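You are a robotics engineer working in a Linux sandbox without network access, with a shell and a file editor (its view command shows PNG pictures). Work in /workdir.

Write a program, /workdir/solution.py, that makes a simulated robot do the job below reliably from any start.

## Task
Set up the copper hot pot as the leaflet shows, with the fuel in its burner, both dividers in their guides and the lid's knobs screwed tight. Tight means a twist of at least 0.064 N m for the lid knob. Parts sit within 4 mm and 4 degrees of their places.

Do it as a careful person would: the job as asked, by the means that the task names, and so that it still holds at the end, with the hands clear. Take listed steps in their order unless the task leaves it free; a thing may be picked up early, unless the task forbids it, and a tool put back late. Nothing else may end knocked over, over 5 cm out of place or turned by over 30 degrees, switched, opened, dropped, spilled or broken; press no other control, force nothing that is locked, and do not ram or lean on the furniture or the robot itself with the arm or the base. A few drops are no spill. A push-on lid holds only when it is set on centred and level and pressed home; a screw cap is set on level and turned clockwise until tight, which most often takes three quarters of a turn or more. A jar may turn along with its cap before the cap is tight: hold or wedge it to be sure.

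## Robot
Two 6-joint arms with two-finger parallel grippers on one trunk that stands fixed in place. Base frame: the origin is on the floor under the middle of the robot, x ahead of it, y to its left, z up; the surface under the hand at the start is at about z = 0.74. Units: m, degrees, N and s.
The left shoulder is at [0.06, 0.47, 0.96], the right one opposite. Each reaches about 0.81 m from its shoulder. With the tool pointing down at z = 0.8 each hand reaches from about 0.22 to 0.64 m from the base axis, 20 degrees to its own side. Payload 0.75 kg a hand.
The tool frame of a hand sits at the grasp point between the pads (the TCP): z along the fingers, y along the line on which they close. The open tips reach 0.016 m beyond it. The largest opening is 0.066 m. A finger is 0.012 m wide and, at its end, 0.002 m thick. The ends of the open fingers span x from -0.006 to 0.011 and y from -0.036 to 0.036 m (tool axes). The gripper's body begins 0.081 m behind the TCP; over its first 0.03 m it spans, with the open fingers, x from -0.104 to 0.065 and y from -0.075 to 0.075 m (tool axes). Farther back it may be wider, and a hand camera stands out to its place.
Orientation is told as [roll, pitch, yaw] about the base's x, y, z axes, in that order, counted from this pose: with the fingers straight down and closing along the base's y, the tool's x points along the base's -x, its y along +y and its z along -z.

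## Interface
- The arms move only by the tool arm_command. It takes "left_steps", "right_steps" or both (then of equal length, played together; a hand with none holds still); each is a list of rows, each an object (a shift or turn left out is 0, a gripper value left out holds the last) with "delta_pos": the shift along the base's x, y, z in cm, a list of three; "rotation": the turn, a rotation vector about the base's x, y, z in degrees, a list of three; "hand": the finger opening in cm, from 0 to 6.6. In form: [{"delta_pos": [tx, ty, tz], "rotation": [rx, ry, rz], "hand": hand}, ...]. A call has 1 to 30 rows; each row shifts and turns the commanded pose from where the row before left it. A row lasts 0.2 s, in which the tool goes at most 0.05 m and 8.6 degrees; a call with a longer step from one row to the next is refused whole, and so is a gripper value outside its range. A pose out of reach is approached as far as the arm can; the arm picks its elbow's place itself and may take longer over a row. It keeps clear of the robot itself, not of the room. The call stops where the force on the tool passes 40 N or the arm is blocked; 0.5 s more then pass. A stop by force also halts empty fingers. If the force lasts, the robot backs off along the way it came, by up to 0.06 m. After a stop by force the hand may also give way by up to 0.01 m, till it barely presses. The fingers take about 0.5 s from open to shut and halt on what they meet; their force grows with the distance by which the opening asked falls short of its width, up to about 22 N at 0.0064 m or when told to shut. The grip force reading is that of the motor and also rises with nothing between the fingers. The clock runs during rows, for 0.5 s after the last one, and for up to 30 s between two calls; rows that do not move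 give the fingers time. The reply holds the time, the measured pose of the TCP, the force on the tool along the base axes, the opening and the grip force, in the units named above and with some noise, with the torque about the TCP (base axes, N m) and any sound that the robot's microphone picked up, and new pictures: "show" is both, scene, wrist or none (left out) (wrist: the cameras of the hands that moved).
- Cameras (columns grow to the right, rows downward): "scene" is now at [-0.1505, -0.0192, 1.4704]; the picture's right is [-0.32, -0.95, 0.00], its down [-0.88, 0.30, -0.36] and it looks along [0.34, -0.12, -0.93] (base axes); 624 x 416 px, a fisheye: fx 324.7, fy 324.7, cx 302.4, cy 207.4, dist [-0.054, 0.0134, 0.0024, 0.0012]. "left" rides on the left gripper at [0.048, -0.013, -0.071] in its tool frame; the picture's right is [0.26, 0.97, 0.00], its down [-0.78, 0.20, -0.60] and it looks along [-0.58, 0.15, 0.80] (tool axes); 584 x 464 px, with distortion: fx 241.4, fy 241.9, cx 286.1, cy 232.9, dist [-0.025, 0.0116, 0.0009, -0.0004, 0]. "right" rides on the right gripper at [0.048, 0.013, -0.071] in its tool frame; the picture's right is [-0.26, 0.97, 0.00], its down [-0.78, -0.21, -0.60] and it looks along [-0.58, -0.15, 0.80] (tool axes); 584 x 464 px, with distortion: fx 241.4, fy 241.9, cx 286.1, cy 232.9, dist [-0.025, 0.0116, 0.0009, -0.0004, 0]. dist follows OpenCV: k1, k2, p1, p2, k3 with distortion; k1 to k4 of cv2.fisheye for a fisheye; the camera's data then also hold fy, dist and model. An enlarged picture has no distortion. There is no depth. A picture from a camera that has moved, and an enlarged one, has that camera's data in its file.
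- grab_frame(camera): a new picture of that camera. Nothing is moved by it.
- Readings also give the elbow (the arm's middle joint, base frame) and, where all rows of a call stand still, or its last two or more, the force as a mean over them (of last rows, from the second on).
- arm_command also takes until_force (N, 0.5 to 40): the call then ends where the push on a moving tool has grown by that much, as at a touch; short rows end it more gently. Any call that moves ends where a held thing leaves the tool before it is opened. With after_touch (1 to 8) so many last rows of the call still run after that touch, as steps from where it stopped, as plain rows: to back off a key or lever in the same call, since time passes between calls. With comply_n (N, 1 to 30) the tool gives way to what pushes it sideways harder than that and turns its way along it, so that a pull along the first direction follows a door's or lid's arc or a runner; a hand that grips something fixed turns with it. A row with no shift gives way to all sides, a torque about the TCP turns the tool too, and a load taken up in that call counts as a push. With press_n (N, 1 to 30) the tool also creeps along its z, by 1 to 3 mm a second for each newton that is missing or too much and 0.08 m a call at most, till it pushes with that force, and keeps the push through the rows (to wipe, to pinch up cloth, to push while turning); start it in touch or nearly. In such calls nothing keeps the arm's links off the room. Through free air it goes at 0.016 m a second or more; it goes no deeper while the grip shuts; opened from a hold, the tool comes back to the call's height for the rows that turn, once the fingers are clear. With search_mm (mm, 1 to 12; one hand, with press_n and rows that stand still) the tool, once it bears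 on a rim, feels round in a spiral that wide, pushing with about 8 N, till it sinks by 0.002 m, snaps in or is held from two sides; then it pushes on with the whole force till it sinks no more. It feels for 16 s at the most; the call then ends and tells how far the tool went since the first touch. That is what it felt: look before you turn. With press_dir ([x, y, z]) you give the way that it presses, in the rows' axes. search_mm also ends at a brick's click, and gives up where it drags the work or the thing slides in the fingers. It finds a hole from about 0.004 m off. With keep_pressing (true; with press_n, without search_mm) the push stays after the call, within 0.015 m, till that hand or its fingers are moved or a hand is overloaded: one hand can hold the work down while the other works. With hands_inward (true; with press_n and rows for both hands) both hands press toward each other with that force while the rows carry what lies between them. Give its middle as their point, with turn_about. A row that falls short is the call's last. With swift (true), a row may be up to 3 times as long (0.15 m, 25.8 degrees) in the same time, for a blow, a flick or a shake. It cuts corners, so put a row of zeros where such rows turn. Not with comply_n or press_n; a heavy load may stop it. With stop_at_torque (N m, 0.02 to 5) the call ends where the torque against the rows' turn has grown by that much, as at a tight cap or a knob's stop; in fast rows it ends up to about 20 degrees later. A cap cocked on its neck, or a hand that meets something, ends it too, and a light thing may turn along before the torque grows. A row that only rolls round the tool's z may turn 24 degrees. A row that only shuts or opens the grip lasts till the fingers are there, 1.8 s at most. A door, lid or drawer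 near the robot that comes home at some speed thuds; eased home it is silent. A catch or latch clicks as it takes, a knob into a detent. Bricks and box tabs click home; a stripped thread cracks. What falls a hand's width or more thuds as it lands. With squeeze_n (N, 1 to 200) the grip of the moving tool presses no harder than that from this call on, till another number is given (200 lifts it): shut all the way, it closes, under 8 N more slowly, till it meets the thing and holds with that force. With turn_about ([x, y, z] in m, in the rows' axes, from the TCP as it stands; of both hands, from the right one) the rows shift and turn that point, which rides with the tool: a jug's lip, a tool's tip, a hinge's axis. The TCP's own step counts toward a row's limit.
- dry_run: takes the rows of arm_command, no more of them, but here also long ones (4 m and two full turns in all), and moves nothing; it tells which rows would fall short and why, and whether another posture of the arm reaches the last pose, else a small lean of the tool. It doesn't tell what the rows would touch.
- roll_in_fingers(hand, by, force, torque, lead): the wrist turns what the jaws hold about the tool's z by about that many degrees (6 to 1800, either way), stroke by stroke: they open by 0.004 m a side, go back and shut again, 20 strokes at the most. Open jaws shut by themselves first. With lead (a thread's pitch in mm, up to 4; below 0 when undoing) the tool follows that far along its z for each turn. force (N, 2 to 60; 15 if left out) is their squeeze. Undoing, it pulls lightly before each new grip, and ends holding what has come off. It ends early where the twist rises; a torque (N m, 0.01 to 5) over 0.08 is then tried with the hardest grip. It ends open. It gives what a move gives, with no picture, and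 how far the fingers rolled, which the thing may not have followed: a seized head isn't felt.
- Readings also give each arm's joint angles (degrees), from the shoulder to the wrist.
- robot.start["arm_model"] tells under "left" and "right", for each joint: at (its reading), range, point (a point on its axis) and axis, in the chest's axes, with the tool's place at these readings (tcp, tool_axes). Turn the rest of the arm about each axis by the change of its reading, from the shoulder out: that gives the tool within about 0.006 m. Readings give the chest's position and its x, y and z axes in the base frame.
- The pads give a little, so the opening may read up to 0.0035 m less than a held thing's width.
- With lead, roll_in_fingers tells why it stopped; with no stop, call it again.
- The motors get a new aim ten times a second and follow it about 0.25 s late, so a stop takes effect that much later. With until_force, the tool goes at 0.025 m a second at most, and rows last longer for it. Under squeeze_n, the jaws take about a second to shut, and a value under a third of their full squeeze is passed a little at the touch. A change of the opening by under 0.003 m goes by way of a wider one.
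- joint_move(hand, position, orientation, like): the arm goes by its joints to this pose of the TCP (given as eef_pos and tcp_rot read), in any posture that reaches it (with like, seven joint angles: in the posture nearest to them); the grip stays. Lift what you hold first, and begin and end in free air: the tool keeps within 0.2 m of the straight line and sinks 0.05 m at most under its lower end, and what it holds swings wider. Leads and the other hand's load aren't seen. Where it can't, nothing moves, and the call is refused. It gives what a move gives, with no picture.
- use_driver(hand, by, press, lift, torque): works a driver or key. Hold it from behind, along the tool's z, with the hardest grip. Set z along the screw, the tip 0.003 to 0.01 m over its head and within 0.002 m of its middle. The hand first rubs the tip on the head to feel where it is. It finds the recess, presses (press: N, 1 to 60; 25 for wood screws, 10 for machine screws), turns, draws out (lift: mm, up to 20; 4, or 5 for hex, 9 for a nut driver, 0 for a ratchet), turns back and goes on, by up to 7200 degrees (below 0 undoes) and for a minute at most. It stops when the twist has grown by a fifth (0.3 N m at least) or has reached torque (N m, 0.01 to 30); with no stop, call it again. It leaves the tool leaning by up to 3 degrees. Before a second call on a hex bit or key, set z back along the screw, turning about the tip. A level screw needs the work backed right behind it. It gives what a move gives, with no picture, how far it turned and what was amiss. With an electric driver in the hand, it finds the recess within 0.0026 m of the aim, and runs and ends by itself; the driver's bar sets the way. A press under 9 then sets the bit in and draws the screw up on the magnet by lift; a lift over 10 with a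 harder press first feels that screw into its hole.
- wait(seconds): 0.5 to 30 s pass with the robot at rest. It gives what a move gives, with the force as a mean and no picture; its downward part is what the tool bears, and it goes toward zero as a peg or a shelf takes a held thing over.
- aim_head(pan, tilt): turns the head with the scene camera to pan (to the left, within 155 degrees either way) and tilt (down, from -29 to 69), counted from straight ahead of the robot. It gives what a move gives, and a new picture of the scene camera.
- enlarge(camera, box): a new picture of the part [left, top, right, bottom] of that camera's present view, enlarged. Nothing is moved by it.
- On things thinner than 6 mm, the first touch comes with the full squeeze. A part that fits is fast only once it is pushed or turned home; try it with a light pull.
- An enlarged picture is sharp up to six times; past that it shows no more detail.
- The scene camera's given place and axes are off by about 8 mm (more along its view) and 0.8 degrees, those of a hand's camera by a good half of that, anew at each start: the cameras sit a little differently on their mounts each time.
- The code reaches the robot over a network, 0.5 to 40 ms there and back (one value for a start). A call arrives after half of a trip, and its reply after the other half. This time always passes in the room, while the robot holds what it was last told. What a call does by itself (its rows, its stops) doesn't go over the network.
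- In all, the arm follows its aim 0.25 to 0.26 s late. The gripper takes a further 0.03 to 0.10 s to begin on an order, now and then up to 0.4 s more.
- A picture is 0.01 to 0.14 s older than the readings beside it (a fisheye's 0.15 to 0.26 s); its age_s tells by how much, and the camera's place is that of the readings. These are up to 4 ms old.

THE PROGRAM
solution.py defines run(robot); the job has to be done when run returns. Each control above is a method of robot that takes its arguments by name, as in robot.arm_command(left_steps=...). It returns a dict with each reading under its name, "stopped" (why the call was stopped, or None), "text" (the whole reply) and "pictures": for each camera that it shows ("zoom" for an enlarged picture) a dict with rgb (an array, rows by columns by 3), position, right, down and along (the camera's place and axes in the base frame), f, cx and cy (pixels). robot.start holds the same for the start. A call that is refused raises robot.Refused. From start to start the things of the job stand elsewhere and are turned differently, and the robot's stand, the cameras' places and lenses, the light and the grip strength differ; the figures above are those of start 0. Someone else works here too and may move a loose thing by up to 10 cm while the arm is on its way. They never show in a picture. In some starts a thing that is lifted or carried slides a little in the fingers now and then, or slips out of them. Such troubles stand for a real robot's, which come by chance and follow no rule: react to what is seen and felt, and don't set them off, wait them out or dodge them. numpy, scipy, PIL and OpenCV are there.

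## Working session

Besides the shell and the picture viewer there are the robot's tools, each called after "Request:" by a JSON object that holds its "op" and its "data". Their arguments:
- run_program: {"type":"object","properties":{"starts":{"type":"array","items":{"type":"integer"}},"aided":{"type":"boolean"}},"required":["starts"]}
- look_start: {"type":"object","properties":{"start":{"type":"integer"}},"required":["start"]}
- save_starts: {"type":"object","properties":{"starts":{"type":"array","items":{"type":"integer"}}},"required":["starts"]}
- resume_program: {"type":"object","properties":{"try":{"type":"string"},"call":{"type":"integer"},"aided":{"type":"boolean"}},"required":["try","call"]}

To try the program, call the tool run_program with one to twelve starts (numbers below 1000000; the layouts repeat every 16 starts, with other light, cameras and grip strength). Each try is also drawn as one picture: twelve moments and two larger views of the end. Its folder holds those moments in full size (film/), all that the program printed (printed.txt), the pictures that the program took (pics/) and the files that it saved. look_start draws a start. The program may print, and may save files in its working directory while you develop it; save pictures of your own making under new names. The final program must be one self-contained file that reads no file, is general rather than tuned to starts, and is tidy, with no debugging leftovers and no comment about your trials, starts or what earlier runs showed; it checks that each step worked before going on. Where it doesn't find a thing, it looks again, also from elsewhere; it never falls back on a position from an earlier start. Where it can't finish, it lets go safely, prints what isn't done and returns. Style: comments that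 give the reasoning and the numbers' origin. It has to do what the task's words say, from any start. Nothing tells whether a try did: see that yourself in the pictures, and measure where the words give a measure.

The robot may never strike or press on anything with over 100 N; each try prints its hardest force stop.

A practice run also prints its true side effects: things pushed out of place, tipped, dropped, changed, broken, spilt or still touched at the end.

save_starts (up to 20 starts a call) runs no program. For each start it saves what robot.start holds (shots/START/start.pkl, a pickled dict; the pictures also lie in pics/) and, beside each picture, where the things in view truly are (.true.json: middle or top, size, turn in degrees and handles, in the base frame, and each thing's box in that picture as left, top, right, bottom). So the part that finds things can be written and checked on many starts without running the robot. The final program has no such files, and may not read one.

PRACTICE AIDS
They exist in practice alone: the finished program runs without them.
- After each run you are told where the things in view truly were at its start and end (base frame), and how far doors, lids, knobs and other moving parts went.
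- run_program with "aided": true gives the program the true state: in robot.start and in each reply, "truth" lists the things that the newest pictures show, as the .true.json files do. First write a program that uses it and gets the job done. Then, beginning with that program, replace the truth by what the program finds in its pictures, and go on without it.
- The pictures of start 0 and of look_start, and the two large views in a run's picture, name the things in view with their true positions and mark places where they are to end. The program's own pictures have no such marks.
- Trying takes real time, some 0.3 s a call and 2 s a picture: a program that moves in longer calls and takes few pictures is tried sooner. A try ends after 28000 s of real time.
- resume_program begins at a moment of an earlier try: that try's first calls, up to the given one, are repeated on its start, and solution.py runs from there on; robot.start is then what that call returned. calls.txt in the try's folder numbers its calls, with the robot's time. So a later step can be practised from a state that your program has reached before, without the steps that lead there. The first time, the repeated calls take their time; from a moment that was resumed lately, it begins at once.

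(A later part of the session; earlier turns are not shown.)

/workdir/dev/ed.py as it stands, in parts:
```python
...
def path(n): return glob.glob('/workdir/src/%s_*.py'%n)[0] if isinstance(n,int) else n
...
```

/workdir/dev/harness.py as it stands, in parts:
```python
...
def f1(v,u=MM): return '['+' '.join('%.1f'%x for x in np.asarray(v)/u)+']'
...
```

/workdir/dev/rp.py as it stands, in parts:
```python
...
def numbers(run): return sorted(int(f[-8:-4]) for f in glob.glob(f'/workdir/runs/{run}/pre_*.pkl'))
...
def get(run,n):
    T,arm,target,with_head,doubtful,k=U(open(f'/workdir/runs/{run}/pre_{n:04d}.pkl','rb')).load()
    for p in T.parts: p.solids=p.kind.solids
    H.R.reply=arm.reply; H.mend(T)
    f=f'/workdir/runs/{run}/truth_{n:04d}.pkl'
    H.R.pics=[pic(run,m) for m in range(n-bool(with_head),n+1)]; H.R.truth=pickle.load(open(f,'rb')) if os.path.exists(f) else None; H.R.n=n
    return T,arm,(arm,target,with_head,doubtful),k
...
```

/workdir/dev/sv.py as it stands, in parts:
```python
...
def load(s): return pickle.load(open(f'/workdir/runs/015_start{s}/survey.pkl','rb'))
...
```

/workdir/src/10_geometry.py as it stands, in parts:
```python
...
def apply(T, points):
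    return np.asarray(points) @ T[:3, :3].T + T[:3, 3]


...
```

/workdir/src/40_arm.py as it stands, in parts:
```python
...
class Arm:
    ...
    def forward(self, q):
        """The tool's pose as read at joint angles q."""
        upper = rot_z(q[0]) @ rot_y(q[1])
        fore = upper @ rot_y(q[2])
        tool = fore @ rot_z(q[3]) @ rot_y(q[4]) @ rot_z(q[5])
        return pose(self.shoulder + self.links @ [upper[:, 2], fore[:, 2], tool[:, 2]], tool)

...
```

```bash
cd /workdir; cat src/30_vision.py; cat dev/harness.py dev/rp.py dev/ed.py dev/lib.py
```

```text
# ---------------------------------------------------------------- pictures and edge fitting

def told_pose(picture):
    """The camera's pose as the robot tells it."""
    axes = np.stack([picture["right"], picture["down"], picture["along"]], 1)
    u, _, v = np.linalg.svd(axes)
    return pose(picture["position"], u @ v)


def sample(image, pixels, how=cv2.INTER_LINEAR):
    """The image's values at an array of (column, row) places."""
    flat = np.asarray(pixels, np.float32).reshape(-1, 2)
    grid = np.pad(flat, ((0, 1024 - len(flat) % 1024), (0, 0))).reshape(-1, 1024, 2)
    values = cv2.remap(image, grid, None, how, borderMode=cv2.BORDER_REPLICATE)
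    values = values.reshape((-1,) + image.shape[2:])[:len(flat)]
    return values.reshape(np.shape(pixels)[:-1] + image.shape[2:])


class View:
    """A picture, taken by a camera that sits at `mount` on the body `carrier`."""

    def __init__(self, picture, carrier, mount):
        self.picture, self.carrier, self.mount = picture, carrier, mount
        self.focal = np.array([picture["f"], picture.get("fy", picture["f"])])
        self.centre = np.array([picture["cx"], picture["cy"]]) - 0.5    # told from the pixels' corners
        self.size = np.array(picture["rgb"].shape[1::-1])
        self.blurs = {}

    def image(self):
        return cv2.GaussianBlur(self.picture["rgb"].astype(np.float32), (0, 0), 0.9)

    def grooves(self):
        """The direction of the local edge as a doubled angle, faded out where it is near the grain.
        Shiny metal shows either side of an edge as the brighter one, so the sign is dropped."""
        grooves, power = 0, 0
        for channel in self.image.transpose(2, 0, 1):
            dx, dy = (cv2.Sobel(channel, cv2.CV_32F, i, 1 - i, scale=1 / 8) for i in (1, 0))
            grooves += np.dstack([dx * dx - dy * dy, 2 * dx * dy])
            power += dx * dx + dy * dy
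        grain = max(float(np.percentile(power[::3, ::3], 25)), 0.25)
        grooves /= (power + 2.5 * grain)[..., None]
        return grooves

    @property
    def T(self):
        return self.carrier.T @ self.mount

    def blurred(self, pixels):
        if pixels not in self.blurs:
            self.blurs = {pixels: cv2.GaussianBlur(self.grooves, (0, 0), pixels)}
        return self.blurs[pixels]

    def pixels_of(self, local):
        """Pixels of points given in the camera's own axes."""
        flat = local[..., :2] / np.maximum(local[..., 2:], 1e-3)
        square = (flat ** 2).sum(-1, keepdims=True)
        k = self.picture.get("dist")
        if self.picture.get("model") == "fisheye":
            radius = np.sqrt(square) + 1e-12
            a = np.arctan(radius)
            flat = flat * a * np.polyval([k[3], k[2], k[1], k[0], 1], a * a) / radius
        elif k is not None:
            skew = np.array([k[3], k[2]])
            bulge = np.polyval([k[4], k[1], k[0], 1], square) + 2 * (flat @ skew)[..., None]
            flat = flat * bulge + skew * square
        return self.centre + self.focal * flat

    def project(self, points):
        return self.pixels_of(apply(inverse(self.T), points))

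    def shows(self, pixels, border=3):
        return ((pixels > border) & (pixels < self.size - 1 - border)).all(-1)


class Outline:
    """The edge points of a body that a view should show, `gap` pixels apart."""

    def __init__(self, view, body, others=(), gap=5.0, border=3):
        self.view, self.body = view, body
        eye = view.T[:3, 3]
        own_eye = apply(inverse(body.T), eye)
        self.pixel = max(length(own_eye - body.middle), 0.06) / view.focal[0]    # m a pixel
        curves = [c for solid in body.solids for c in solid.edges(own_eye, gap * self.pixel)]
        self.points, self.tangents = (np.concatenate(c) for c in zip(*curves))
        keep = self.project() & view.shows(self.pixels, border)
        world = apply(body.T, self.points)
        for other in [b for b in others if b is not body] + [body]:
            if keep.any():
                keep[keep] = ~other.hides(world[keep], eye)
        self.points, self.tangents = self.points[keep], self.tangents[keep]
        self.project()

    def project(self):
        """Lay the points in the picture; tells which of them are not seen end-on."""
        ends = self.points + np.array([0, self.pixel])[:, None, None] * self.tangents
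        self.pixels, ahead = self.view.pixels_of(apply(inverse(self.view.T) @ self.body.T, ends))
        self.along = unit(ahead - self.pixels)
        self.normals = self.along[:, ::-1] * [1, -1]
        nx, ny = self.normals.T
        self.grooves = np.stack([nx * nx - ny * ny, 2 * nx * ny], 1).astype(np.float32)
        return length(ahead - self.pixels) > 0.15

    def __len__(self):
        return len(self.points)

    def agreement(self, pixels):
        """From -1 to 1: how well the picture's edges run like the outline's, laid at `pixels`."""
        return (sample(self.view.grooves, pixels) * self.grooves).sum(-1) * self.view.shows(pixels, 1)

    def measure(self, reach):
        """Note each edge of the picture within `reach` pixels across the outline."""
        steps = np.arange(-int(reach) - 2, int(reach) + 3)
        across = self.pixels[:, None] + steps[:, None] * self.normals[:, None]
        strips = [across + s * self.along[:, None] for s in (-1.5, 0, 1.5)]
        colours = sample(self.view.image, np.array(strips), cv2.INTER_CUBIC).mean(0)
        slope = length(colours[:, 2:] - colours[:, :-2]) / 2
        before, peak, after = slope[:, :-2], slope[:, 1:-1], slope[:, 2:]
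        bend = np.minimum(before - 2 * peak + after, -1e-6)
        self.offsets = steps[2:-2] + np.clip(0.5 * (before - after) / bend, -1, 1)
        parallel = self.agreement(across[:, 2:-2].swapaxes(0, 1)).T.clip(0) ** 2
        self.trust = ((peak > before) & (peak >= after)) * parallel
        self.contrast = np.sqrt(peak)

    def misses(self, slack):
        """For the poses as they now are: how far the likeliest edge lies from each point, the
        weight of that reading, its slope against a shift of the point, and the point itself."""
        world = apply(self.body.T, self.points)
        probes = self.view.project(world + np.vstack([np.zeros(3), 1e-5 * np.eye(3)])[:, None])
        moved = ((probes - self.pixels) * self.normals).sum(-1)
        gaps = self.offsets - moved[0][:, None]
        fit = self.trust * np.exp(-0.5 * (gaps / slack) ** 2)
        best = (np.arange(len(world)), (fit * self.contrast).argmax(1))
        return gaps[best], fit[best], (moved[1:] - moved[0]).T / 1e-5, world

    def match(self):
        """The share of the outline that lies on an edge of the picture."""
        if len(self) < 8:
            return 0.0
        slack = max(1.0, 0.4 * MM / self.pixel)
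        self.measure(2 * slack + 1)
        return float(self.misses(slack)[1].mean())


def outlines_of(pairs, others, gap=5.0):
    return [o for o in (Outline(view, body, others, gap) for view, body in pairs) if len(o) >= 8]


def matched(outlines):
    """The share of all these outlines' points that lies on edges."""
    return sum(o.match() * len(o) for o in outlines) / max(sum(map(len, outlines)), 1)


def evidence(outlines):
    """The log odds that outlines lie right: a quarter of the points hit some edge by chance,
    and three neighbours count as one."""
    return sum((o.match() - 0.25) * len(o) for o in outlines) / 3


def carried(lever):
    """The matrix that turns a body's twist into the twist at a point `lever` away."""
    matrix = np.eye(6)
    matrix[:3, 3:] = np.cross(np.eye(3), lever).T
    return matrix


def spread(shift, turn, frame=None):
    """The covariance of a pose that is known to so many mm along, and degrees about, three axes:
    the map's, or those of `frame`, a pose counted from the body's origin."""
    frame = np.eye(4) if frame is None else frame
    sizes = np.concatenate([np.ones(3) * shift * MM, np.ones(3) * turn * DEG])
    root = carried(-frame[:3, 3]) @ np.kron(np.eye(2), frame[:3, :3]) * sizes
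    return root @ root.T


class Belief:
    """What is known of a body's pose before a fit: it is near T, or where it is now.
    With a parent, T counts in that body's frame."""

    def __init__(self, body, covariance, T=None, parent=None):
        self.body, self.parent = body, parent
        if T is None:
            T = body.T if parent is None else inverse(parent.T) @ body.T
        self.T, self.whiten = T.copy(), np.linalg.inv(np.linalg.cholesky(covariance))

    @property
    def expected(self):
        return self.T if self.parent is None else self.parent.T @ self.T

    def misses(self):
        return self.whiten @ twist_between(self.body.T, self.expected)


def fit_poses(pairs, beliefs, others=(), slacks=(3.0, 1.5, 1.0)):
    """Move the bodies named in `beliefs` (cameras' carriers too) until the outline of each
    (view, body) pair lies on its picture's edges. Returns the pose covariance of each."""
    free = list(dict.fromkeys(b.body for b in beliefs))
    cells = {body: slice(6 * i, 6 * i + 6) for i, body in enumerate(free)}
    size = 6 * len(free)
    for slack, before in zip(slacks, (np.inf,) + slacks):
        if before > 3:    # after a small move the same points are in sight
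            outlines = outlines_of(pairs, others)
        for outline in outlines:
            outline.project()
            outline.slack = slack * max(1.0, 0.25 * MM / outline.pixel)
            outline.measure(3 * outline.slack)
        for _ in range(5):
            normal, pull = np.zeros((size, size)), np.zeros(size)
            for outline in outlines:
                miss, weight, slope, world = outline.misses(outline.slack)
                rows = np.zeros((len(miss), size))
                for body, sign in ((outline.body, 1), (outline.view.carrier, -1)):
                    if body in cells:
                        lever = np.cross(world - body.at, slope)
                        rows[:, cells[body]] += sign * np.hstack([slope, lever])
                # Neighbouring points err alike, so each counts for less than its own scatter.
                weight = weight / (0.7 ** 2 + (0.3 * MM / outline.pixel) ** 2)
                normal += rows.T @ (rows * weight[:, None])
                pull += rows.T @ (weight * miss)
            for belief in beliefs:
                rows = np.zeros((6, size))
                rows[:, cells[belief.body]] = np.eye(6)
                if belief.parent in cells:
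                    rows[:, cells[belief.parent]] = -carried(belief.expected[:3, 3] - belief.parent.at)
                rows = belief.whiten @ rows
                normal += rows.T @ rows
                pull += rows.T @ belief.misses()
            step = np.linalg.solve(normal, pull)
            for body in free:
                body.T = nudged(body.T, step[cells[body]])
    covariance = np.linalg.inv(normal)
    return {body: covariance[cells[body], cells[body]] for body in free}


def likely_shifts(outlines, reach, count=3):
    """The shifts in the picture, up to `reach` pixels, that lay the outlines best on its edges."""
    view, reach = outlines[0].view, int(reach)
    grooves = np.pad(view.blurred(1.5), ((reach, reach), (reach, reach), (0, 0)))
    score = np.zeros((2 * reach + 1, 2 * reach + 1), np.float32)
    for outline in outlines:
        for (u, v), groove in zip(np.round(outline.pixels).astype(int), outline.grooves):
            patch = grooves[v:v + 2 * reach + 1, u:u + 2 * reach + 1]
            score += patch[..., 0] * groove[0] + patch[..., 1] * groove[1]
    rows, columns = np.nonzero(score == ndimage.maximum_filter(score, 5))
    order = np.argsort(-score[rows, columns])[:count]
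    return [np.array([columns[i], rows[i]], float) - reach for i in order]


def likely_poses(outlines, poses, count=3):
    """Of many poses for one body, some 2 mm apart, the few unlike ones that fit best."""
    poses, score, best = np.array(poses), 0, []
    for outline in outlines:
        view, some = outline.view, slice(None, None, len(outline) // 80 + 1)
        local = inverse(view.T) @ poses
        pixels = view.pixels_of(outline.points[some] @ local[:, :3, :3].swapaxes(1, 2) + local[:, None, :3, 3])
        edges = sample(view.blurred(np.ceil(0.7 * MM / outline.pixel)), pixels) * view.shows(pixels)[..., None]
        score = score + (edges * outline.grooves[some]).sum((1, 2)) * some.step
    corners = outlines[0].points[::len(outlines[0]) // 8]
    for T in poses[np.argsort(-score)[:60]]:
        if all(length(apply(T, corners) - apply(other, corners)).max() > 3 * MM for other in best):
            best.append(T)
    return best[:count]
"""dev wrapper: logging, overlays, state snapshots for resume"""
import os
os.environ['OMP_NUM_THREADS']='1'
import lib, traceback
from lib import *
from PIL import Image
cv2.setNumThreads(1)
KN={'base':BASE,'cup':CUP,'tablet':FUEL,'ring':RING,'stand':STAND,'pot':POT,'divider':DIVIDER,'lid':LID,'pipe':PIPE,'cap':CAP,'knob':KNOB}
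def nm(p): return p.kind.name.split()[-1] if p else '-'
def f1(v,u=MM): return '['+' '.join('%.1f'%x for x in np.asarray(v)/u)+']'
class Spy:
    replay=0
    def __init__(s,r): s.r=r; s.start=r.start; s.Refused=r.Refused; s.n=0; s.truth=None; s.t=r.start['t']; s.log=open('log.txt','w',buffering=1); s.t0=time.time()
    def __getattr__(s,k):
        f=getattr(s.r,k)
        def g(**kw):
            rep=f(**kw); s.n+=1; s.t=rep.get('t',s.t)
            for p in list((rep.get('pictures') or {}).values())[:1]: pickle.dump(dict(p,rgb=cv2.imencode('.png',p['rgb'],[16,1])[1]),open('shot_%04d.pkl'%s.n,'wb'))
            if rep.get('truth'): s.truth=rep['truth']
            snd=[l for l in rep['text'].split('\n') if 'sound' in l.lower() or 'heard' in l.lower()]
            if snd or rep.get('stopped'): L('   !!',snd,rep.get('stopped'))
            return rep
        return g
R=None
def L(*a): print('%d'%R.n,*a,file=R.log)
SHARED={k:v for k,v in vars(lib).items() if isinstance(v,Kind) or v is PLATE}
class P(pickle.Pickler):
    def persistent_id(s,o): return 'R' if o is R else 'big' if isinstance(o,np.ndarray) and o.size>200000 else next((k for k,v in SHARED.items() if v is o),None) if isinstance(o,(Kind,Part)) else None
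class U(pickle.Unpickler):
    def persistent_load(s,k): return R if k=='R' else SHARED.get(k)
def mend(T):
    for a in T.arms: a.__dict__.setdefault('unknown',np.linalg.inv(np.eye(30)+sum(s[3].T@s[3] for s in a.sightings)))
def load_state(f):
    n,job=U(open(f,'rb')).load()
    for p in job.table.parts: p.solids=p.kind.solids
    mend(job.table)
    return n,job
def snapshot(job):
    rep=R.wait(seconds=0.5); P(open('state_%04d_%.1f.pkl'%(R.n,rep['t']),'wb')).dump((R.n,job))
def true_of(p):
    c=[t for t in R.truth or [] if KN.get(t['name'].split()[-1]) is p.kind]
    return min(c,key=lambda t:length(np.array(t['centre'])-p.centre)) if c else None
def wrap(cls,name,before=None,after=None):
    if not hasattr(cls,name): return
    f=getattr(cls,name)
    def g(self,*a,**k):
        c=before(self,*a,**k) if before else None; out=None
        try: out=f(self,*a,**k); return out
        finally:
            if after: after(c,out,self,*a,**k)
    setattr(cls,name,g)
VIEWS=[]
_vi=View.__init__
def vi(s,*a): _vi(s,*a); VIEWS.append(s); del VIEWS[:-2]
View.__init__=vi
def look_b(T,arm,target=None,with_head=False,doubtful=None,**k): VIEWS.clear(); P(open('pre_%04d.pkl'%(R.n+1+with_head),'wb')).dump((T,arm,target,with_head,doubtful,k)); return arm.hand.T@pose(TIP),arm.hold,target.T if target else None
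def look_a(c,out,T,arm,target=None,with_head=False,doubtful=None,**k):
    views=list(VIEWS); d=twist_between(c[0],arm.hand.T@pose(TIP)); s='   look hand%s %.1fd'%(f1(d[:3]),length(d[3:])/DEG)
    M=lambda p:'/'.join('%.2f'%Outline(v,p,T.screens).match() for v in views)
    if target: s+=' | %s m%s d%s'%(nm(target),M(target),f1(target.at-c[2][:3,3]))
    p=arm.held or (doubtful and target)
    if p:
        s+=' | %s m%s tilt%.1f'%(nm(p),M(p),tilt_of(p.T)/DEG)
        if arm.held: d=twist_between(c[1],arm.hold); s+=' dh%s %.1fd'%(f1(d[:3]),length(d[3:])/DEG)
        if target and target is not p:
            s+=' rel%s'%f1(p.centre-target.centre); a,b=true_of(p),true_of(target)
            if a and b: s+=' err%s tt%s'%(f1(p.centre-target.centre-np.array(a['centre'])+b['centre']),a['tilt'])
    L(s)
    if not R.replay:
        pickle.dump(R.truth,open('truth_%04d.pkl'%R.n,'wb')); return
    near=[b for b in T.known if length(b.at-arm.hand.at)<.25]
    ims=[overlay(v,near,T.screens) for v in views]
    if ims:
        h=max(i.shape[0] for i in ims); Image.fromarray(np.hstack([np.pad(i,((0,h-i.shape[0]),(0,0),(0,0))) for i in ims])).save('look_%04d.jpg'%R.n,quality=88)
wrap(Table,'look',look_b,look_a)
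def settle_a(c,out,arm,T,*a,point=TIP,**k):
    d=twist_between(T@pose(point),arm.hand.T@pose(point))
    if R.n>c or not out: L('   settle',out,R.n-c,f1(d[:3]),'%.1fd'%(length(d[3:])/DEG))
wrap(Arm,'settle',lambda *a,**k:R.n,settle_a)
wrap(Arm,'grip',None,lambda c,o,arm,op,*a,**k:k.get('rows')==1 or L('   grip %.1f -> %.1f'%(op/MM,arm.opening/MM)))
wrap(Arm,'play',lambda arm,*a,**k:(arm.q,arm.aim),lambda c,o,arm,aims,*a,**k:pickle.dump(dict(n=R.n,side=arm.side,q0=c[0],aim0=c[1],aims=np.array(aims),q=arm.q,load=arm.load,held=nm(arm.held),force=arm.reply[arm.side+'_contact_force'],torque=arm.reply[arm.side+'_torque']),open('trace.pkl','ab')))
def desc(T): return '%d/%d'%(round(np.arctan2(-T[0,1],T[1,1])/DEG),round(np.arcsin(-T[2,0])/DEG))
wrap(Hands,'reach_round',lambda H,arm,part,grasp,*a,**k:L('  take',arm.side,nm(part),f1(part.at),desc(part.T@grasp)))
wrap(Hands,'lower',lambda H,arm,goal,*a,**k:L('  lower',nm(arm.held),'on',nm(goal.parent),round(goal.depth/MM),f1(goal.T[:3,3])))
def check_a(c,o,J,p):
    s='  check %s at%s tilt%.1f lost=%d seated=%d'%(nm(p),f1(p.at),tilt_of(p.T)/DEG,p.lost,p.seated); t=true_of(p)
    if p.kind.on and not J.table.part(p.kind.on).lost: s+=' rel%s'%f1(apply(inverse(J.table.part(p.kind.on).T),p.at)-p.kind.seat*[0,0,1])
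    L(s,t and (t['centre'],t['tilt']))
wrap(Job,'check',None,check_a)
def twist_a(c,o,J):
    a,b=true_of(J.table.part(LID)),true_of(J.table.part(POT)); L('  lid twist',o and round(o/DEG,1),a and b and (a['yaw'],b['yaw']))
wrap(Job,'lid_twist',None,twist_a)
wrap(Job,'search',lambda J,p:(snapshot(J),L('SEARCH',nm(p),f1(p.at))))
wrap(Job,'recover',lambda J:(snapshot(J),L('RECOVER')))
wrap(Table,'update',None,lambda c,o,T:L('  update doubtful:',[nm(p) for p in T.parts if p.doubtful]))
wrap(Table,'whereabouts',lambda *a:time.process_time(),lambda c,o,T,f,k,cells:L('  whereabouts',len(cells),[(f1(x[:3,3]),round(tilt_of(x)/DEG)) for x in o or []],'%.0fs'%(time.process_time()-c)))
wrap(Hands,'push_knob',lambda H,k,s:L('  push knob',f1(s)))
def verdict():
    tr=R.r.grab_frame(camera='scene').get('truth')
    if not tr: return ''
    G=lambda k:[t for t in tr if KN.get(t['name'].split()[-1]) is k]; bad=[]
    for k in dict.fromkeys(LEAFLET_ORDER[1:]):
        if not G(k.on) or len(G(k))<LEAFLET_ORDER.count(k): bad.append(k.name+' unseen'); continue
        u=G(k.on)[0]
        for t in G(k):
            d=rot_z(-u['yaw']*DEG)@(np.array(t['centre'])-u['centre']); d[2]=t['foot_top_z'][0]-u['foot_top_z'][0]; e=length(np.abs(d)-k.seat)/MM
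            y=abs(wrapped(t['yaw']-u['yaw'],180)) if k in(LID,DIVIDER) else 0
            if e>3.2 or t['tilt']>3 or y>2: bad.append('%s %.1fmm tilt%d yaw%d'%(k.name,e,t['tilt'],y))
    return 'VERDICT '+(str(bad) if bad else 'ok')
def step_b(J,part): snapshot(J); L('STEP',nm(part),'t=%.0f real=%.0f cpu=%.0f'%(R.t,time.time()-R.t0,time.process_time()))
wrap(Job,'step',step_b)
_ti=Trouble.__init__
def ti(s,*a): _ti(s,*a); R and L('TROUBLE',*a)
Trouble.__init__=ti
def begin(robot):
    global R
    R=Spy(robot)
    if robot.start['t']>0:
        f=sorted(glob.glob('/workdir/runs/*/state_*_%.1f.pkl'%robot.start['t']))[-1]; R.n,job=load_state(f); print('resumed',f); return R,job
    return R,None
def run(robot):
    R,job=begin(robot)
    try: print('left',[nm(p) for p in job.work()]) if job else lib.run(R)
    except Exception: print(traceback.format_exc()[-300:]); L(traceback.format_exc())
    import resource; s='%s calls %d real %.0f cpu %.0f mem %d'%(verdict(),R.n,time.time()-R.t0,time.process_time(),resource.getrusage(0).ru_maxrss/1024); print(s); L(s)
"""offline replay of looks: rp.py run first last"""
import harness as H
from harness import *
class FR:
    replay=1; n=0; truth=None; log=sys.stdout
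    def arm_command(s,**k): return dict(s.reply,stopped=None,pictures={'left':s.pics[0],'right':s.pics[0]})
    def enlarge(s,**k): return {'pictures':{'zoom':s.pics[1]}}
H.R=FR()
def numbers(run): return sorted(int(f[-8:-4]) for f in glob.glob(f'/workdir/runs/{run}/pre_*.pkl'))
@functools.lru_cache(None)
def picmap(run):
    d=f'/workdir/runs/{run}/'
    calls=[int(l.split()[0]) for l in open(d+'calls.txt') if l.split()[3:4] and l.split()[3] in('grab_frame','enlarge','aim_head')]
    fs=sorted((f for f in glob.glob(d+'pics/*.png') if not os.path.basename(f).startswith('000')),key=lambda f:int(os.path.basename(f).split('_')[0]))
    return dict(zip(calls[::-1],fs[::-1]))
def pic(run,n):
    f=f'/workdir/runs/{run}/shot_{n:04d}.pkl'
    if os.path.exists(f): p=pickle.load(open(f,'rb')); return dict(p,rgb=cv2.imdecode(p['rgb'],1))
    f=picmap(run)[n]; return dict(json.load(open(f[:-3]+'json')),rgb=np.array(Image.open(f).convert('RGB')))
def get(run,n):
    T,arm,target,with_head,doubtful,k=U(open(f'/workdir/runs/{run}/pre_{n:04d}.pkl','rb')).load()
    for p in T.parts: p.solids=p.kind.solids
    H.R.reply=arm.reply; H.mend(T)
    f=f'/workdir/runs/{run}/truth_{n:04d}.pkl'
    H.R.pics=[pic(run,m) for m in range(n-bool(with_head),n+1)]; H.R.truth=pickle.load(open(f,'rb')) if os.path.exists(f) else None; H.R.n=n
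    return T,arm,(arm,target,with_head,doubtful),k
def replay(run,n):
    T,arm,a,k=get(run,n); os.makedirs('/tmp/rp',exist_ok=True); os.chdir('/tmp/rp')
    try: T.look(*a,**k)
    except Trouble: pass
    return T,arm,list(H.VIEWS)
if __name__=='__main__':
    run=sys.argv[1]
    for n in numbers(run):
        if int(sys.argv[2])<=n<=int(sys.argv[3]): replay(run,n)
import glob
def path(n): return glob.glob('/workdir/src/%s_*.py'%n)[0] if isinstance(n,int) else n
def sub(n,*pairs):
    p=path(n); s=open(p).read()
    for a,b in zip(pairs[::2],pairs[1::2]):
        assert a in s,(p,a); s=s.replace(a,b)
    open(p,'w').write(s)
def between(n,a,b,text):
    p=path(n); s=open(p).read(); i=s.index(a); j=s.index(b,i) if b else len(s); open(p,'w').write(s[:i]+text+s[j:])
import glob,pickle,sys,json,time
sys.path.insert(0,'/workdir/dev')

for _f in sorted(glob.glob('/workdir/src/*.py')):
    exec(compile(open(_f).read(),_f,'exec'),globals())
from plot import plot,grid
def overlay(view,bodies,others=(),scale=1,gap=5,crop=None,gamma=0.8):
    im=view.picture['rgb']; im=(255*(im/255)**gamma).astype('u1')
    im=cv2.resize(im,None,fx=scale,fy=scale,interpolation=cv2.INTER_CUBIC)
    for b in bodies:
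        o=Outline(view,b,others,gap)
        if len(o)<8: continue
        o.match(); w=o.misses(max(1.0,0.4*MM/o.pixel))[1]
        for p,k in zip((o.pixels+.5)*scale-.5,w):
            cv2.circle(im,(int(p[0]*16),int(p[1]*16)),10,(0,255,255) if k>0.4 else (255,0,255),-1,cv2.LINE_AA,4)
    return im
```

```bash
cd /workdir; for s in 34 37; do echo == $s; awk '/STEP knob/{f=1} f' runs/024_start$s/log.txt | grep -v "settle True" | cut -c1-150 | head -62 | tail -42; done
```

```text
== 34
496    look hand[-0.2 0.1 -0.3] 0.2d | knob m0.52 tilt0.6 dh[-0.5 0.1 -0.1] 0.9d
496   lower knob on lid 11 [398.2 50.0 873.6]
499    look hand[0.7 0.3 -0.5] 0.3d | lid m0.76/0.90 d[0.1 0.2 0.3] | knob m0.55/0.65 tilt0.6 dh[0.0 -0.1 0.4] 0.6d rel[56.9 -11.5 61.6] err[0.9 -0.5 
502    look hand[-0.9 0.1 1.4] 0.1d | lid m0.83/0.90 d[-0.3 -0.1 0.1] | knob m0.48/0.52 tilt0.6 dh[0.0 0.0 -0.1] 0.2d rel[54.9 -9.4 27.4] err[0.9 -0.4
509    look hand[-0.2 -0.4 -0.2] 0.1d | lid m0.85/0.90 d[-0.0 -0.0 0.0] | knob m0.48/0.49 tilt0.2 dh[0.1 -0.0 -0.0] 0.3d rel[55.9 -10.5 29.7] err[0.9 
513    look hand[-0.0 -0.0 0.0] 0.1d | lid m0.79/0.90 d[0.5 -0.5 -0.0] | knob m0.45/0.45 tilt0.2 dh[0.2 0.1 -0.0] 1.0d rel[56.8 -10.5 15.7] err[0.8 0.
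515    grip 36.5 -> 36.7
519    look hand[0.1 0.3 -1.4] 0.2d | knob m0.56/0.72 d[-0.1 0.1 2.1] | knob m0.56/0.72 tilt0.3
519   check knob at[399.4 49.4 876.2] tilt0.0 lost=0 seated=1 rel[-0.2 57.2 2.3] ([0.398, 0.046, 0.89], 0)
520 STEP knob t=882 real=1376 cpu=160
520   take left knob [399.4 49.4 876.2] -11/0
522    look hand[0.1 0.4 -0.3] 0.2d | knob m0.68 d[-0.6 -0.0 -0.1]
524    look hand[-0.3 -0.2 -0.0] 0.2d | knob m0.60 d[0.1 0.0 -0.2]
527    look hand[-0.1 -0.2 0.4] 0.1d | knob m0.53 d[-0.1 -0.1 0.0]
616    grip 0.0 -> 24.2
617    grip 36.5 -> 35.9
621    look hand[-0.6 -1.3 -0.5] 0.4d | lid m0.68/0.32 d[-0.5 3.1 -0.2]
621   lid twist -2.8 (75.0, -100.0)
622 STEP knob t=1053 real=1570 cpu=164
622   take left knob [431.3 229.1 745.0] -75/0
624    look hand[0.3 0.1 1.0] 0.1d | knob m0.54 d[-0.6 -0.3 -0.0]
626    look hand[0.2 -0.1 -0.2] 0.1d | knob m0.40 d[0.1 0.2 0.1]
629    look hand[0.1 -0.0 -0.5] 0.1d | knob m0.46 d[-0.1 0.1 0.0]
633    grip 0.0 -> 23.8
635    look hand[0.0 -0.1 0.0] 0.0d | knob m0.44 tilt0.6 dh[-0.5 0.2 -0.5] 0.6d
635   lower knob on lid 11 [287.0 75.7 873.5]
639    look hand[0.8 -0.3 -0.1] 0.2d | lid m0.42/0.31 d[0.0 0.0 0.0] | knob m0.34/0.46 tilt0.4 dh[-0.4 -0.1 0.8] 0.7d rel[-55.5 12.9 46.5] err[0.5 0.9
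642    look hand[-0.2 0.2 0.0] 0.2d | lid m0.74/0.65 d[-0.2 0.9 0.0] | knob m0.33/0.43 tilt1.0 dh[0.6 -0.0 -1.3] 0.4d rel[-54.4 13.4 30.7] err[-0.4 -0
650    settle False 8 [-0.2 0.5 -1.1] 0.1d
652    look hand[-0.1 0.0 0.2] 0.1d | lid m0.74/0.74 d[-0.0 -0.0 0.4] | knob m0.32/0.45 tilt0.3 dh[-0.2 0.1 0.6] 0.3d rel[-55.2 13.3 26.9] err[-0.2 -0
655    look hand[-0.3 0.2 0.2] 0.1d | lid m0.75/0.76 d[-0.5 -0.3 0.3] | knob m0.36/0.44 tilt13.0 dh[4.2 0.4 -1.5] 13.6d rel[-52.9 13.0 20.5] err[0.1 -
657    grip 36.5 -> 36.7
661    look hand[0.0 0.4 -0.1] 0.0d | knob m0.65/0.65 d[0.7 0.3 2.4] | knob m0.65/0.65 tilt0.0
661   check knob at[286.5 77.4 876.5] tilt0.0 lost=0 seated=1 rel[0.1 -57.0 2.5] ([0.285, 0.075, 0.89], 0)
662 STEP knob t=1116 real=1631 cpu=172
662   take left knob [286.5 77.4 876.5] -14/0
664    look hand[0.3 -0.0 0.3] 0.1d | knob m0.63 d[0.0 -0.1 -0.1]
666    look hand[-0.2 -0.2 -0.2] 0.1d | knob m0.57 d[-0.0 -0.0 0.0]
668    look hand[0.2 -0.1 -0.2] 0.1d | knob m0.31 d[-0.0 0.1 0.0]
753    !! [] stopped in row 1 (left hand): the held thing left the tool; the commanded pose is now the measured one
755 TROUBLE the fingers came off the lid knob
756 RECOVER
== 37
716    look hand[0.0 -0.3 0.2] 0.1d | knob m0.57 tilt0.5 dh[-0.4 0.3 0.1] 0.6d
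716   lower knob on lid 11 [394.0 51.0 873.5]
719    look hand[0.3 0.4 -0.2] 0.1d | lid m0.84/0.85 d[-0.9 0.4 0.3] | knob m0.52/0.63 tilt1.0 dh[0.1 -0.1 0.1] 0.4d rel[57.1 -10.0 47.2] err[0.1 0.0 
722    look hand[-0.0 -0.1 0.3] 0.0d | lid m0.87/0.86 d[0.1 0.0 -0.1] | knob m0.56/0.56 tilt0.2 dh[-0.0 0.0 0.1] 0.2d rel[55.3 -10.5 28.3] err[0.3 -0.
726    look hand[-0.3 -0.2 -0.4] 0.1d | lid m0.82/0.88 d[-0.5 -0.2 -0.0] | knob m0.56/0.57 tilt0.2 dh[0.3 0.2 -0.2] 0.8d rel[56.3 -9.5 16.6] err[0.3 0
728    grip 36.5 -> 36.6
732    look hand[0.7 0.0 -0.4] 0.1d | knob m0.62/0.72 d[0.4 0.1 2.3] | knob m0.62/0.72 tilt0.2
732   check knob at[393.6 52.0 876.0] tilt0.0 lost=0 seated=1 rel[0.5 -57.0 2.5] ([0.399, 0.044, 0.89], 0)
733 STEP knob t=1187 real=1733 cpu=211
733   take left knob [393.6 52.0 876.0] -10/0
735    look hand[0.6 0.2 -0.1] 0.2d | knob m0.78 d[-0.1 -0.2 -0.0]
737    look hand[0.2 -0.0 0.8] 0.1d | knob m0.68 d[0.2 0.1 -0.1]
740    look hand[0.2 0.2 -0.0] 0.2d | knob m0.63 d[-0.0 -0.0 -0.1]
830    grip 0.0 -> 24.2
831    grip 36.5 -> 36.2
835    look hand[0.3 -1.0 -0.4] 0.2d | lid m0.81/0.44 d[-0.1 1.3 -0.1]
835   lid twist -2.1 (-104.0, -101.0)
836 STEP knob t=1346 real=1943 cpu=214
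836   take right knob [583.4 -124.5 745.0] 30/20
840    look hand[-0.2 -0.1 1.2] 0.1d | knob m0.78 d[-0.5 0.3 -0.1]
842    look hand[-0.3 0.2 0.2] 0.2d | knob m0.69 d[-0.0 -0.0 0.1]
845    look hand[0.1 -0.0 0.0] 0.1d | knob m0.69 d[-0.2 -0.0 0.0]
847    grip 0.0 -> 23.4
849    look hand[-0.1 -0.0 -0.1] 0.0d | knob m0.58 tilt0.3 dh[-0.9 -0.2 -0.3] 0.2d
849   lower knob on lid 0 [288.9 32.7 873.4]
852    look hand[-0.3 -1.0 -0.3] 0.5d | lid m0.79/0.84 d[-0.8 0.6 0.7] | knob m0.51/0.00 tilt1.0 dh[-0.4 0.1 0.8] 0.7d rel[-47.5 -30.7 82.8] err[1.5 1
855    look hand[1.1 -0.1 -0.5] 0.3d | lid m0.76/0.83 d[0.5 0.2 -0.4] | knob m0.61/0.00 tilt0.5 dh[0.3 -0.0 -0.0] 0.5d rel[-49.2 -28.2 16.9] err[0.8 0
860    look hand[-0.2 0.0 0.2] 0.1d | lid m0.79/0.85 d[-0.0 -0.0 0.0] | knob m0.60/0.00 tilt0.5 dh[0.4 0.0 -0.3] 1.4d rel[-47.4 -27.7 13.1] err[0.6 0.
862    grip 36.5 -> 36.5
866    look hand[0.3 0.5 -0.5] 0.3d | knob m0.75/0.71 d[-0.1 -0.7 -0.0] | knob m0.75/0.71 tilt0.1
866   check knob at[289.3 34.8 873.5] tilt0.1 lost=0 seated=0 rel[-39.6 39.0 0.0] ([0.295, 0.028, 0.887], 0)
867 STEP knob t=1404 real=2010 cpu=222
867   take left knob [289.3 34.8 873.5] -134/0
872    look hand[0.7 -1.0 -0.5] 0.5d | knob m0.72 d[0.3 -0.2 -0.0]
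874    look hand[0.1 -0.2 -0.4] 0.2d | knob m0.61 d[0.1 -0.0 0.0]
878    look hand[0.0 -0.2 0.1] 0.2d | knob m0.62 d[0.1 -0.4 -0.0]
882    grip 0.0 -> 23.7
884    look hand[-0.0 0.3 0.6] 0.3d | knob m0.59 tilt0.8 dh[0.1 0.3 -0.1] 0.7d
884   lower knob on lid 11 [282.1 75.9 873.3]
887    look hand[-0.2 -0.0 -0.4] 0.1d | lid m0.78/0.79 d[-0.6 1.0 0.3] | knob m0.52/0.55 tilt0.7 dh[-0.0 0.1 0.2] 0.3d rel[-54.3 12.6 46.0] err[-0.3 -
890    look hand[0.4 0.2 0.1] 0.1d | lid m0.87/0.76 d[0.3 0.1 -0.3] | knob m0.50/0.46 tilt1.0 dh[-0.1 -0.2 -0.1] 0.6d rel[-55.5 10.4 28.3] err[-0.5 -0
897    look hand[0.0 -0.4 -0.3] 0.0d | lid m0.86/0.79 d[0.0 0.0 0.0] | knob m0.51/0.49 tilt0.2 dh[0.0 0.1 0.1] 0.2d rel[-55.5 12.7 29.6] err[-0.5 -0.3
```

```bash
cd /workdir; cat dev/tr.py; for s in 34 36 37 40 41 44; do echo == $s; grep -n "STEP knob\|TROUBLE\|lid twist\|!!" runs/024_start$s/log.txt | awk '/STEP knob/{f=1} f' | cut -d: -f2- | cut -c1-70 | head -16 | tr '\n' ';'; echo; done
cat > /tmp/a.py <<'E'
import sys; sys.path.insert(0,'/workdir/dev')
from rp import *
def trace(run):
    f=open(f'/workdir/runs/{run}/trace.pkl','rb'); out=[]
    while True:
        try: out.append(pickle.load(f))
        except EOFError: return out
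run,a,b=sys.argv[1],int(sys.argv[2]),int(sys.argv[3])
T,arm,_,_=get(run,max(n for n in numbers(run) if n<=a))
tr=[t for t in trace(run) if a<=t['n']<=b]
p0=None
for t in tr:
    P_=arm.forward(t['q']); p=apply(P_,[0,0,0.005]); p0=p if p0 is None else p0
    print(t['n'],'j6 %.0f'%(t['q'][5]/DEG),f1(p-p0),np.round(t['force'],0),t['torque'][2])
E
python /tmp/a.py 024_start34 668 756 | awk 'NR<12 || NR>44'
```

```text
from lib import *
def trace(d):
    out=[]; f=open(f'/workdir/runs/{d}/trace.pkl','rb')
    try:
        while 1: out.append(pickle.load(f))
    except EOFError: return out
np.set_printoptions(suppress=True,linewidth=200,precision=2,floatmode='fixed',sign=' ')
if __name__=='__main__':
    for t in trace('017_start0')[:48]:
        A=t['aims']
        if len(A)==2 and np.abs(A[1]-t['aim0']).max()>0: print(t['n'],'want',(A[1]-t['aim0'])/.85/DEG,'got',(t['q']-t['q0'])/DEG,'lag',(t['q']-A[1])/DEG)
        elif len(A)>3: print(t['n'],t['side'][0],'FOLLOW dir',np.sign(A[-2]-A[-1]).astype(int),'lag',(t['q']-A[-1])/DEG)
    for tag,q,load,rec in pickle.load(open('/workdir/runs/018_start0/band.pkl','rb'))[8:10]: print(rec[:,1]/DEG)
== 34
448 STEP knob t=754 real=1211 cpu=142;480 STEP knob t=810 real=1284 cpu=150;520 STEP knob t=882 real=1376 cpu=160;621   lid twist -2.8 (75.0, -100.0);622 STEP knob t=1053 real=1570 cpu=164;662 STEP knob t=1116 real=1631 cpu=172;753    !! [] stopped in row 1 (left hand): the held thing left the too;755 TROUBLE the fingers came off the lid knob;788 STEP knob t=1302 real=1888 cpu=182;793 TROUBLE the lid knob is not where it was;810 STEP knob t=1338 real=1925 cpu=187;865 STEP knob t=1408 real=2056 cpu=198;951 TROUBLE the fingers came off the lid knob;965 STEP knob t=1566 real=2264 cpu=203;1051 TROUBLE the fingers came off the lid knob;1065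 STEP knob t=1727 real=2593 cpu=208;
== 36
797 STEP knob t=1260 real=1811 cpu=229;844 STEP knob t=1340 real=1900 cpu=241;901 STEP knob t=1416 real=1980 cpu=253;1001   lid twist -2.7 (81.0, -95.0);1002 STEP knob t=1584 real=2194 cpu=257;1037 STEP knob t=1644 real=2253 cpu=264;1073 STEP knob t=1713 real=2346 cpu=275;1167 TROUBLE the fingers came off the lid knob;1181 STEP knob t=1875 real=2675 cpu=279;1185 TROUBLE the lid knob is not where it was;1202 STEP knob t=1905 real=2708 cpu=282;1287 TROUBLE the fingers came off the lid knob;1301 STEP knob t=2056 real=3003 cpu=286;1305 TROUBLE the lid knob is not where it was;1322 STEP knob t=2086 real=3036 cpu=290;1384    !! ['heard: thud, thud'] None;
== 37
672 STEP knob t=1073 real=1616 cpu=194;703 STEP knob t=1123 real=1666 cpu=201;733 STEP knob t=1187 real=1733 cpu=211;835   lid twist -2.1 (-104.0, -101.0);836 STEP knob t=1346 real=1943 cpu=214;867 STEP knob t=1404 real=2010 cpu=222;908 STEP knob t=1478 real=2081 cpu=232;1003    !! [] stopped in row 1 (left hand): the held thing left the to;1005 TROUBLE the fingers came off the lid knob;1020 STEP knob t=1640 real=2333 cpu=237;1024 TROUBLE the lid knob is not where it was;1041 STEP knob t=1671 real=2384 cpu=240;1101 STEP knob t=1741 real=2565 cpu=249;1186 TROUBLE the fingers came off the lid knob;1200 STEP knob t=1891 real=2831 cpu=253;1204 TROUBLE the lid knob is not where it was;
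== 40
532 STEP knob t=874 real=1426 cpu=161;564 STEP knob t=922 real=1482 cpu=168;606 STEP knob t=994 real=1555 cpu=179;708   lid twist 0.1 (77.0, -102.0);709 STEP knob t=1150 real=1740 cpu=182;749 STEP knob t=1214 real=1807 cpu=190;812 STEP knob t=1306 real=1916 cpu=202;904 TROUBLE the fingers came off the lid knob;918 STEP knob t=1463 real=2129 cpu=207;922 TROUBLE the lid knob is not where it was;939 STEP knob t=1494 real=2162 cpu=212;1023 TROUBLE the fingers came off the lid knob;1037 STEP knob t=1642 real=2447 cpu=216;1126 TROUBLE the fingers came off the lid knob;1140 STEP knob t=1800 real=2729 cpu=220;1144 TROUBLE the lid knob is not where it was;
== 41
502 STEP knob t=862 real=1353 cpu=154;534 STEP knob t=911 real=1409 cpu=163;574 STEP knob t=981 real=1479 cpu=173;678   lid twist -1.4 (-106.0, -102.0);679 STEP knob t=1145 real=1665 cpu=176;714 STEP knob t=1206 real=1723 cpu=185;815 STEP knob t=1335 real=1890 cpu=206;909 TROUBLE the fingers came off the lid knob;923 STEP knob t=1499 real=2104 cpu=210;927 TROUBLE the lid knob is not where it was;945 STEP knob t=1532 real=2139 cpu=215;1030 TROUBLE the fingers came off the lid knob;1044 STEP knob t=1693 real=2444 cpu=220;1048 TROUBLE the lid knob is not where it was;1065 STEP knob t=1724 real=2492 cpu=224;1175   lid twist -11.8 (-110.0, -98.0);
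== 44
510 STEP knob t=840 real=1294 cpu=150;547 STEP knob t=894 real=1364 cpu=158;583 STEP knob t=961 real=1437 cpu=168;693   lid twist -0.5 (77.0, -100.0);694 STEP knob t=1125 real=1622 cpu=172;733 STEP knob t=1190 real=1685 cpu=181;780 STEP knob t=1268 real=1768 cpu=192;873    !! [] stopped in row 2 (left hand): the held thing left the too;875 TROUBLE the fingers came off the lid knob;890 STEP knob t=1430 real=2021 cpu=197;984 TROUBLE the fingers came off the lid knob;998 STEP knob t=1595 real=2245 cpu=202;1084 TROUBLE the fingers came off the lid knob;1098 STEP knob t=1752 real=2590 cpu=206;1102 TROUBLE the lid knob is not where it was;1119 STEP knob t=1780 real=2621 cpu=210;
668 j6 -46 [0.0 0.0 0.0] [ 5. -7.  2.] 0.03
669 j6 -46 [-0.5 1.1 -1.6] [ 3. -7.  2.] -0.03
670 j6 -46 [-0.1 0.9 -2.0] [ 5. -9.  2.] 0.04
671 j6 -81 [-0.1 1.8 -2.0] [-0. -0. -0.] 0.03
672 j6 -81 [-0.5 1.4 -2.0] [ 2. -4.  1.] 0.02
673 j6 -11 [0.3 1.8 -1.9] [ 2. -4.  1.] 0.08
674 j6 -11 [0.3 1.7 -1.8] [-2.  4.  0.] -0.02
675 j6 -80 [-0.1 1.9 -1.7] [-2.  2. -3.] -0.03
676 j6 -81 [-0.0 1.9 -1.7] [ 4. -6.  2.] 0.01
677 j6 -11 [0.1 1.7 -2.1] [  6. -12.   3.] 0.02
678 j6 -11 [0.2 1.6 -2.1] [-2.  5. -1.] -0.04
712 j6 -81 [-0.0 2.6 -0.9] [ 1. -2. -1.] -0.04
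713 j6 -11 [-0.3 2.6 -0.9] [-4.  6. -0.] 0.05
714 j6 -11 [-0.3 2.5 -0.8] [-3.  6. -3.] -0.06
715 j6 -80 [0.3 2.4 -0.6] [-1.  2. -1.] -0.07
716 j6 -81 [-0.3 2.1 -0.6] [-1.  3. -0.] -0.01
717 j6 -11 [-0.0 2.2 -0.6] [-4.  7. -0.] -0.01
718 j6 -11 [-0.0 2.1 -0.6] [-2.  4. -2.] -0.03
719 j6 -80 [-0.4 2.2 -0.4] [-0. -0. -1.] -0.06
720 j6 -81 [0.1 1.5 -0.3] [-0.  1. -1.] -0.06
721 j6 -11 [0.3 1.5 -0.5] [ 3. -8.  3.] 0.09
722 j6 -11 [0.3 1.4 -0.5] [-2.  4. -2.] -0.06
723 j6 -80 [0.6 2.6 -0.2] [-2.  5. -3.] 0.02
724 j6 -81 [-0.0 2.4 -0.3] [ 1. -3.  0.] 0.04
725 j6 -11 [0.8 2.5 -0.3] [-0. -0.  0.] 0.03
726 j6 -11 [0.3 2.2 -0.3] [ 0. -2.  1.] 0.0
727 j6 -80 [1.0 3.0 -0.1] [-4. 10. -2.] -0.02
728 j6 -81 [0.6 2.5 -0.0] [-3.  5. -0.] -0.02
729 j6 -11 [1.1 2.4 -0.0] [-1.  2.  0.] -0.01
730 j6 -11 [0.5 2.1 -0.0] [ 3. -4.  1.] 0.01
731 j6 -80 [0.4 2.8 -0.0] [-3.  4. -3.] -0.05
732 j6 -81 [0.8 2.4 -0.0] [ 4. -6.  4.] 0.03
733 j6 -11 [1.1 2.1 -0.1] [ 4. -5.  0.] 0.1
734 j6 -11 [1.1 2.0 -0.1] [-3.  4. -2.] -0.01
735 j6 -80 [0.2 1.5 -0.2] [-0.  2. -2.] -0.08
736 j6 -81 [-0.3 2.1 0.0] [-3.  5. -0.] -0.04
737 j6 -71 [-0.0 2.5 0.5] [ 1. -2.  1.] 0.21
738 j6 -62 [1.1 3.1 0.3] [1. 1. 1.] 0.18
739 j6 -52 [1.3 3.4 0.2] [ 3. -4.  4.] 0.22
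740 j6 -41 [1.5 4.2 -0.4] [0. 1. 1.] 0.15
741 j6 -32 [1.7 4.4 -0.4] [-0.  3.  1.] 0.26
742 j6 -21 [2.2 4.5 -0.7] [-1.  4. -1.] 0.12
743 j6 -12 [2.2 4.5 -0.6] [ 0.  4. -1.] 0.28
744 j6 -11 [0.3 3.3 -0.5] [-2.  6. -2.] 0.04
745 j6 -80 [0.7 1.5 -0.6] [-0. -0. -0.] -0.01
746 j6 -80 [0.2 2.3 -0.2] [-6.  8.  0.] -0.05
747 j6 -72 [-0.0 3.2 -0.2] [-1.  2.  0.] 0.13
748 j6 -62 [-2.0 2.6 0.2] [-3. -0.  6.] 0.09
749 j6 -51 [-3.2 2.6 1.1] [-3.  2.  5.] 0.14
750 j6 -41 [-3.4 2.8 2.4] [-3.  2.  9.] 0.18
751 j6 -31 [-3.5 2.6 3.4] [-5.  5.  9.] 0.15
752 j6 -20 [-3.4 1.3 4.3] [-1. -2. 13.] 0.06
754 j6 -11 [-1.6 1.9 5.8] [-7.  7. -4.] 0.02
754 j6 -11 [-1.6 1.9 5.8] [-7.  7. -4.] 0.02
755 j6 -11 [-2.5 0.4 8.8] [-7.  5. -1.] 0.08
```

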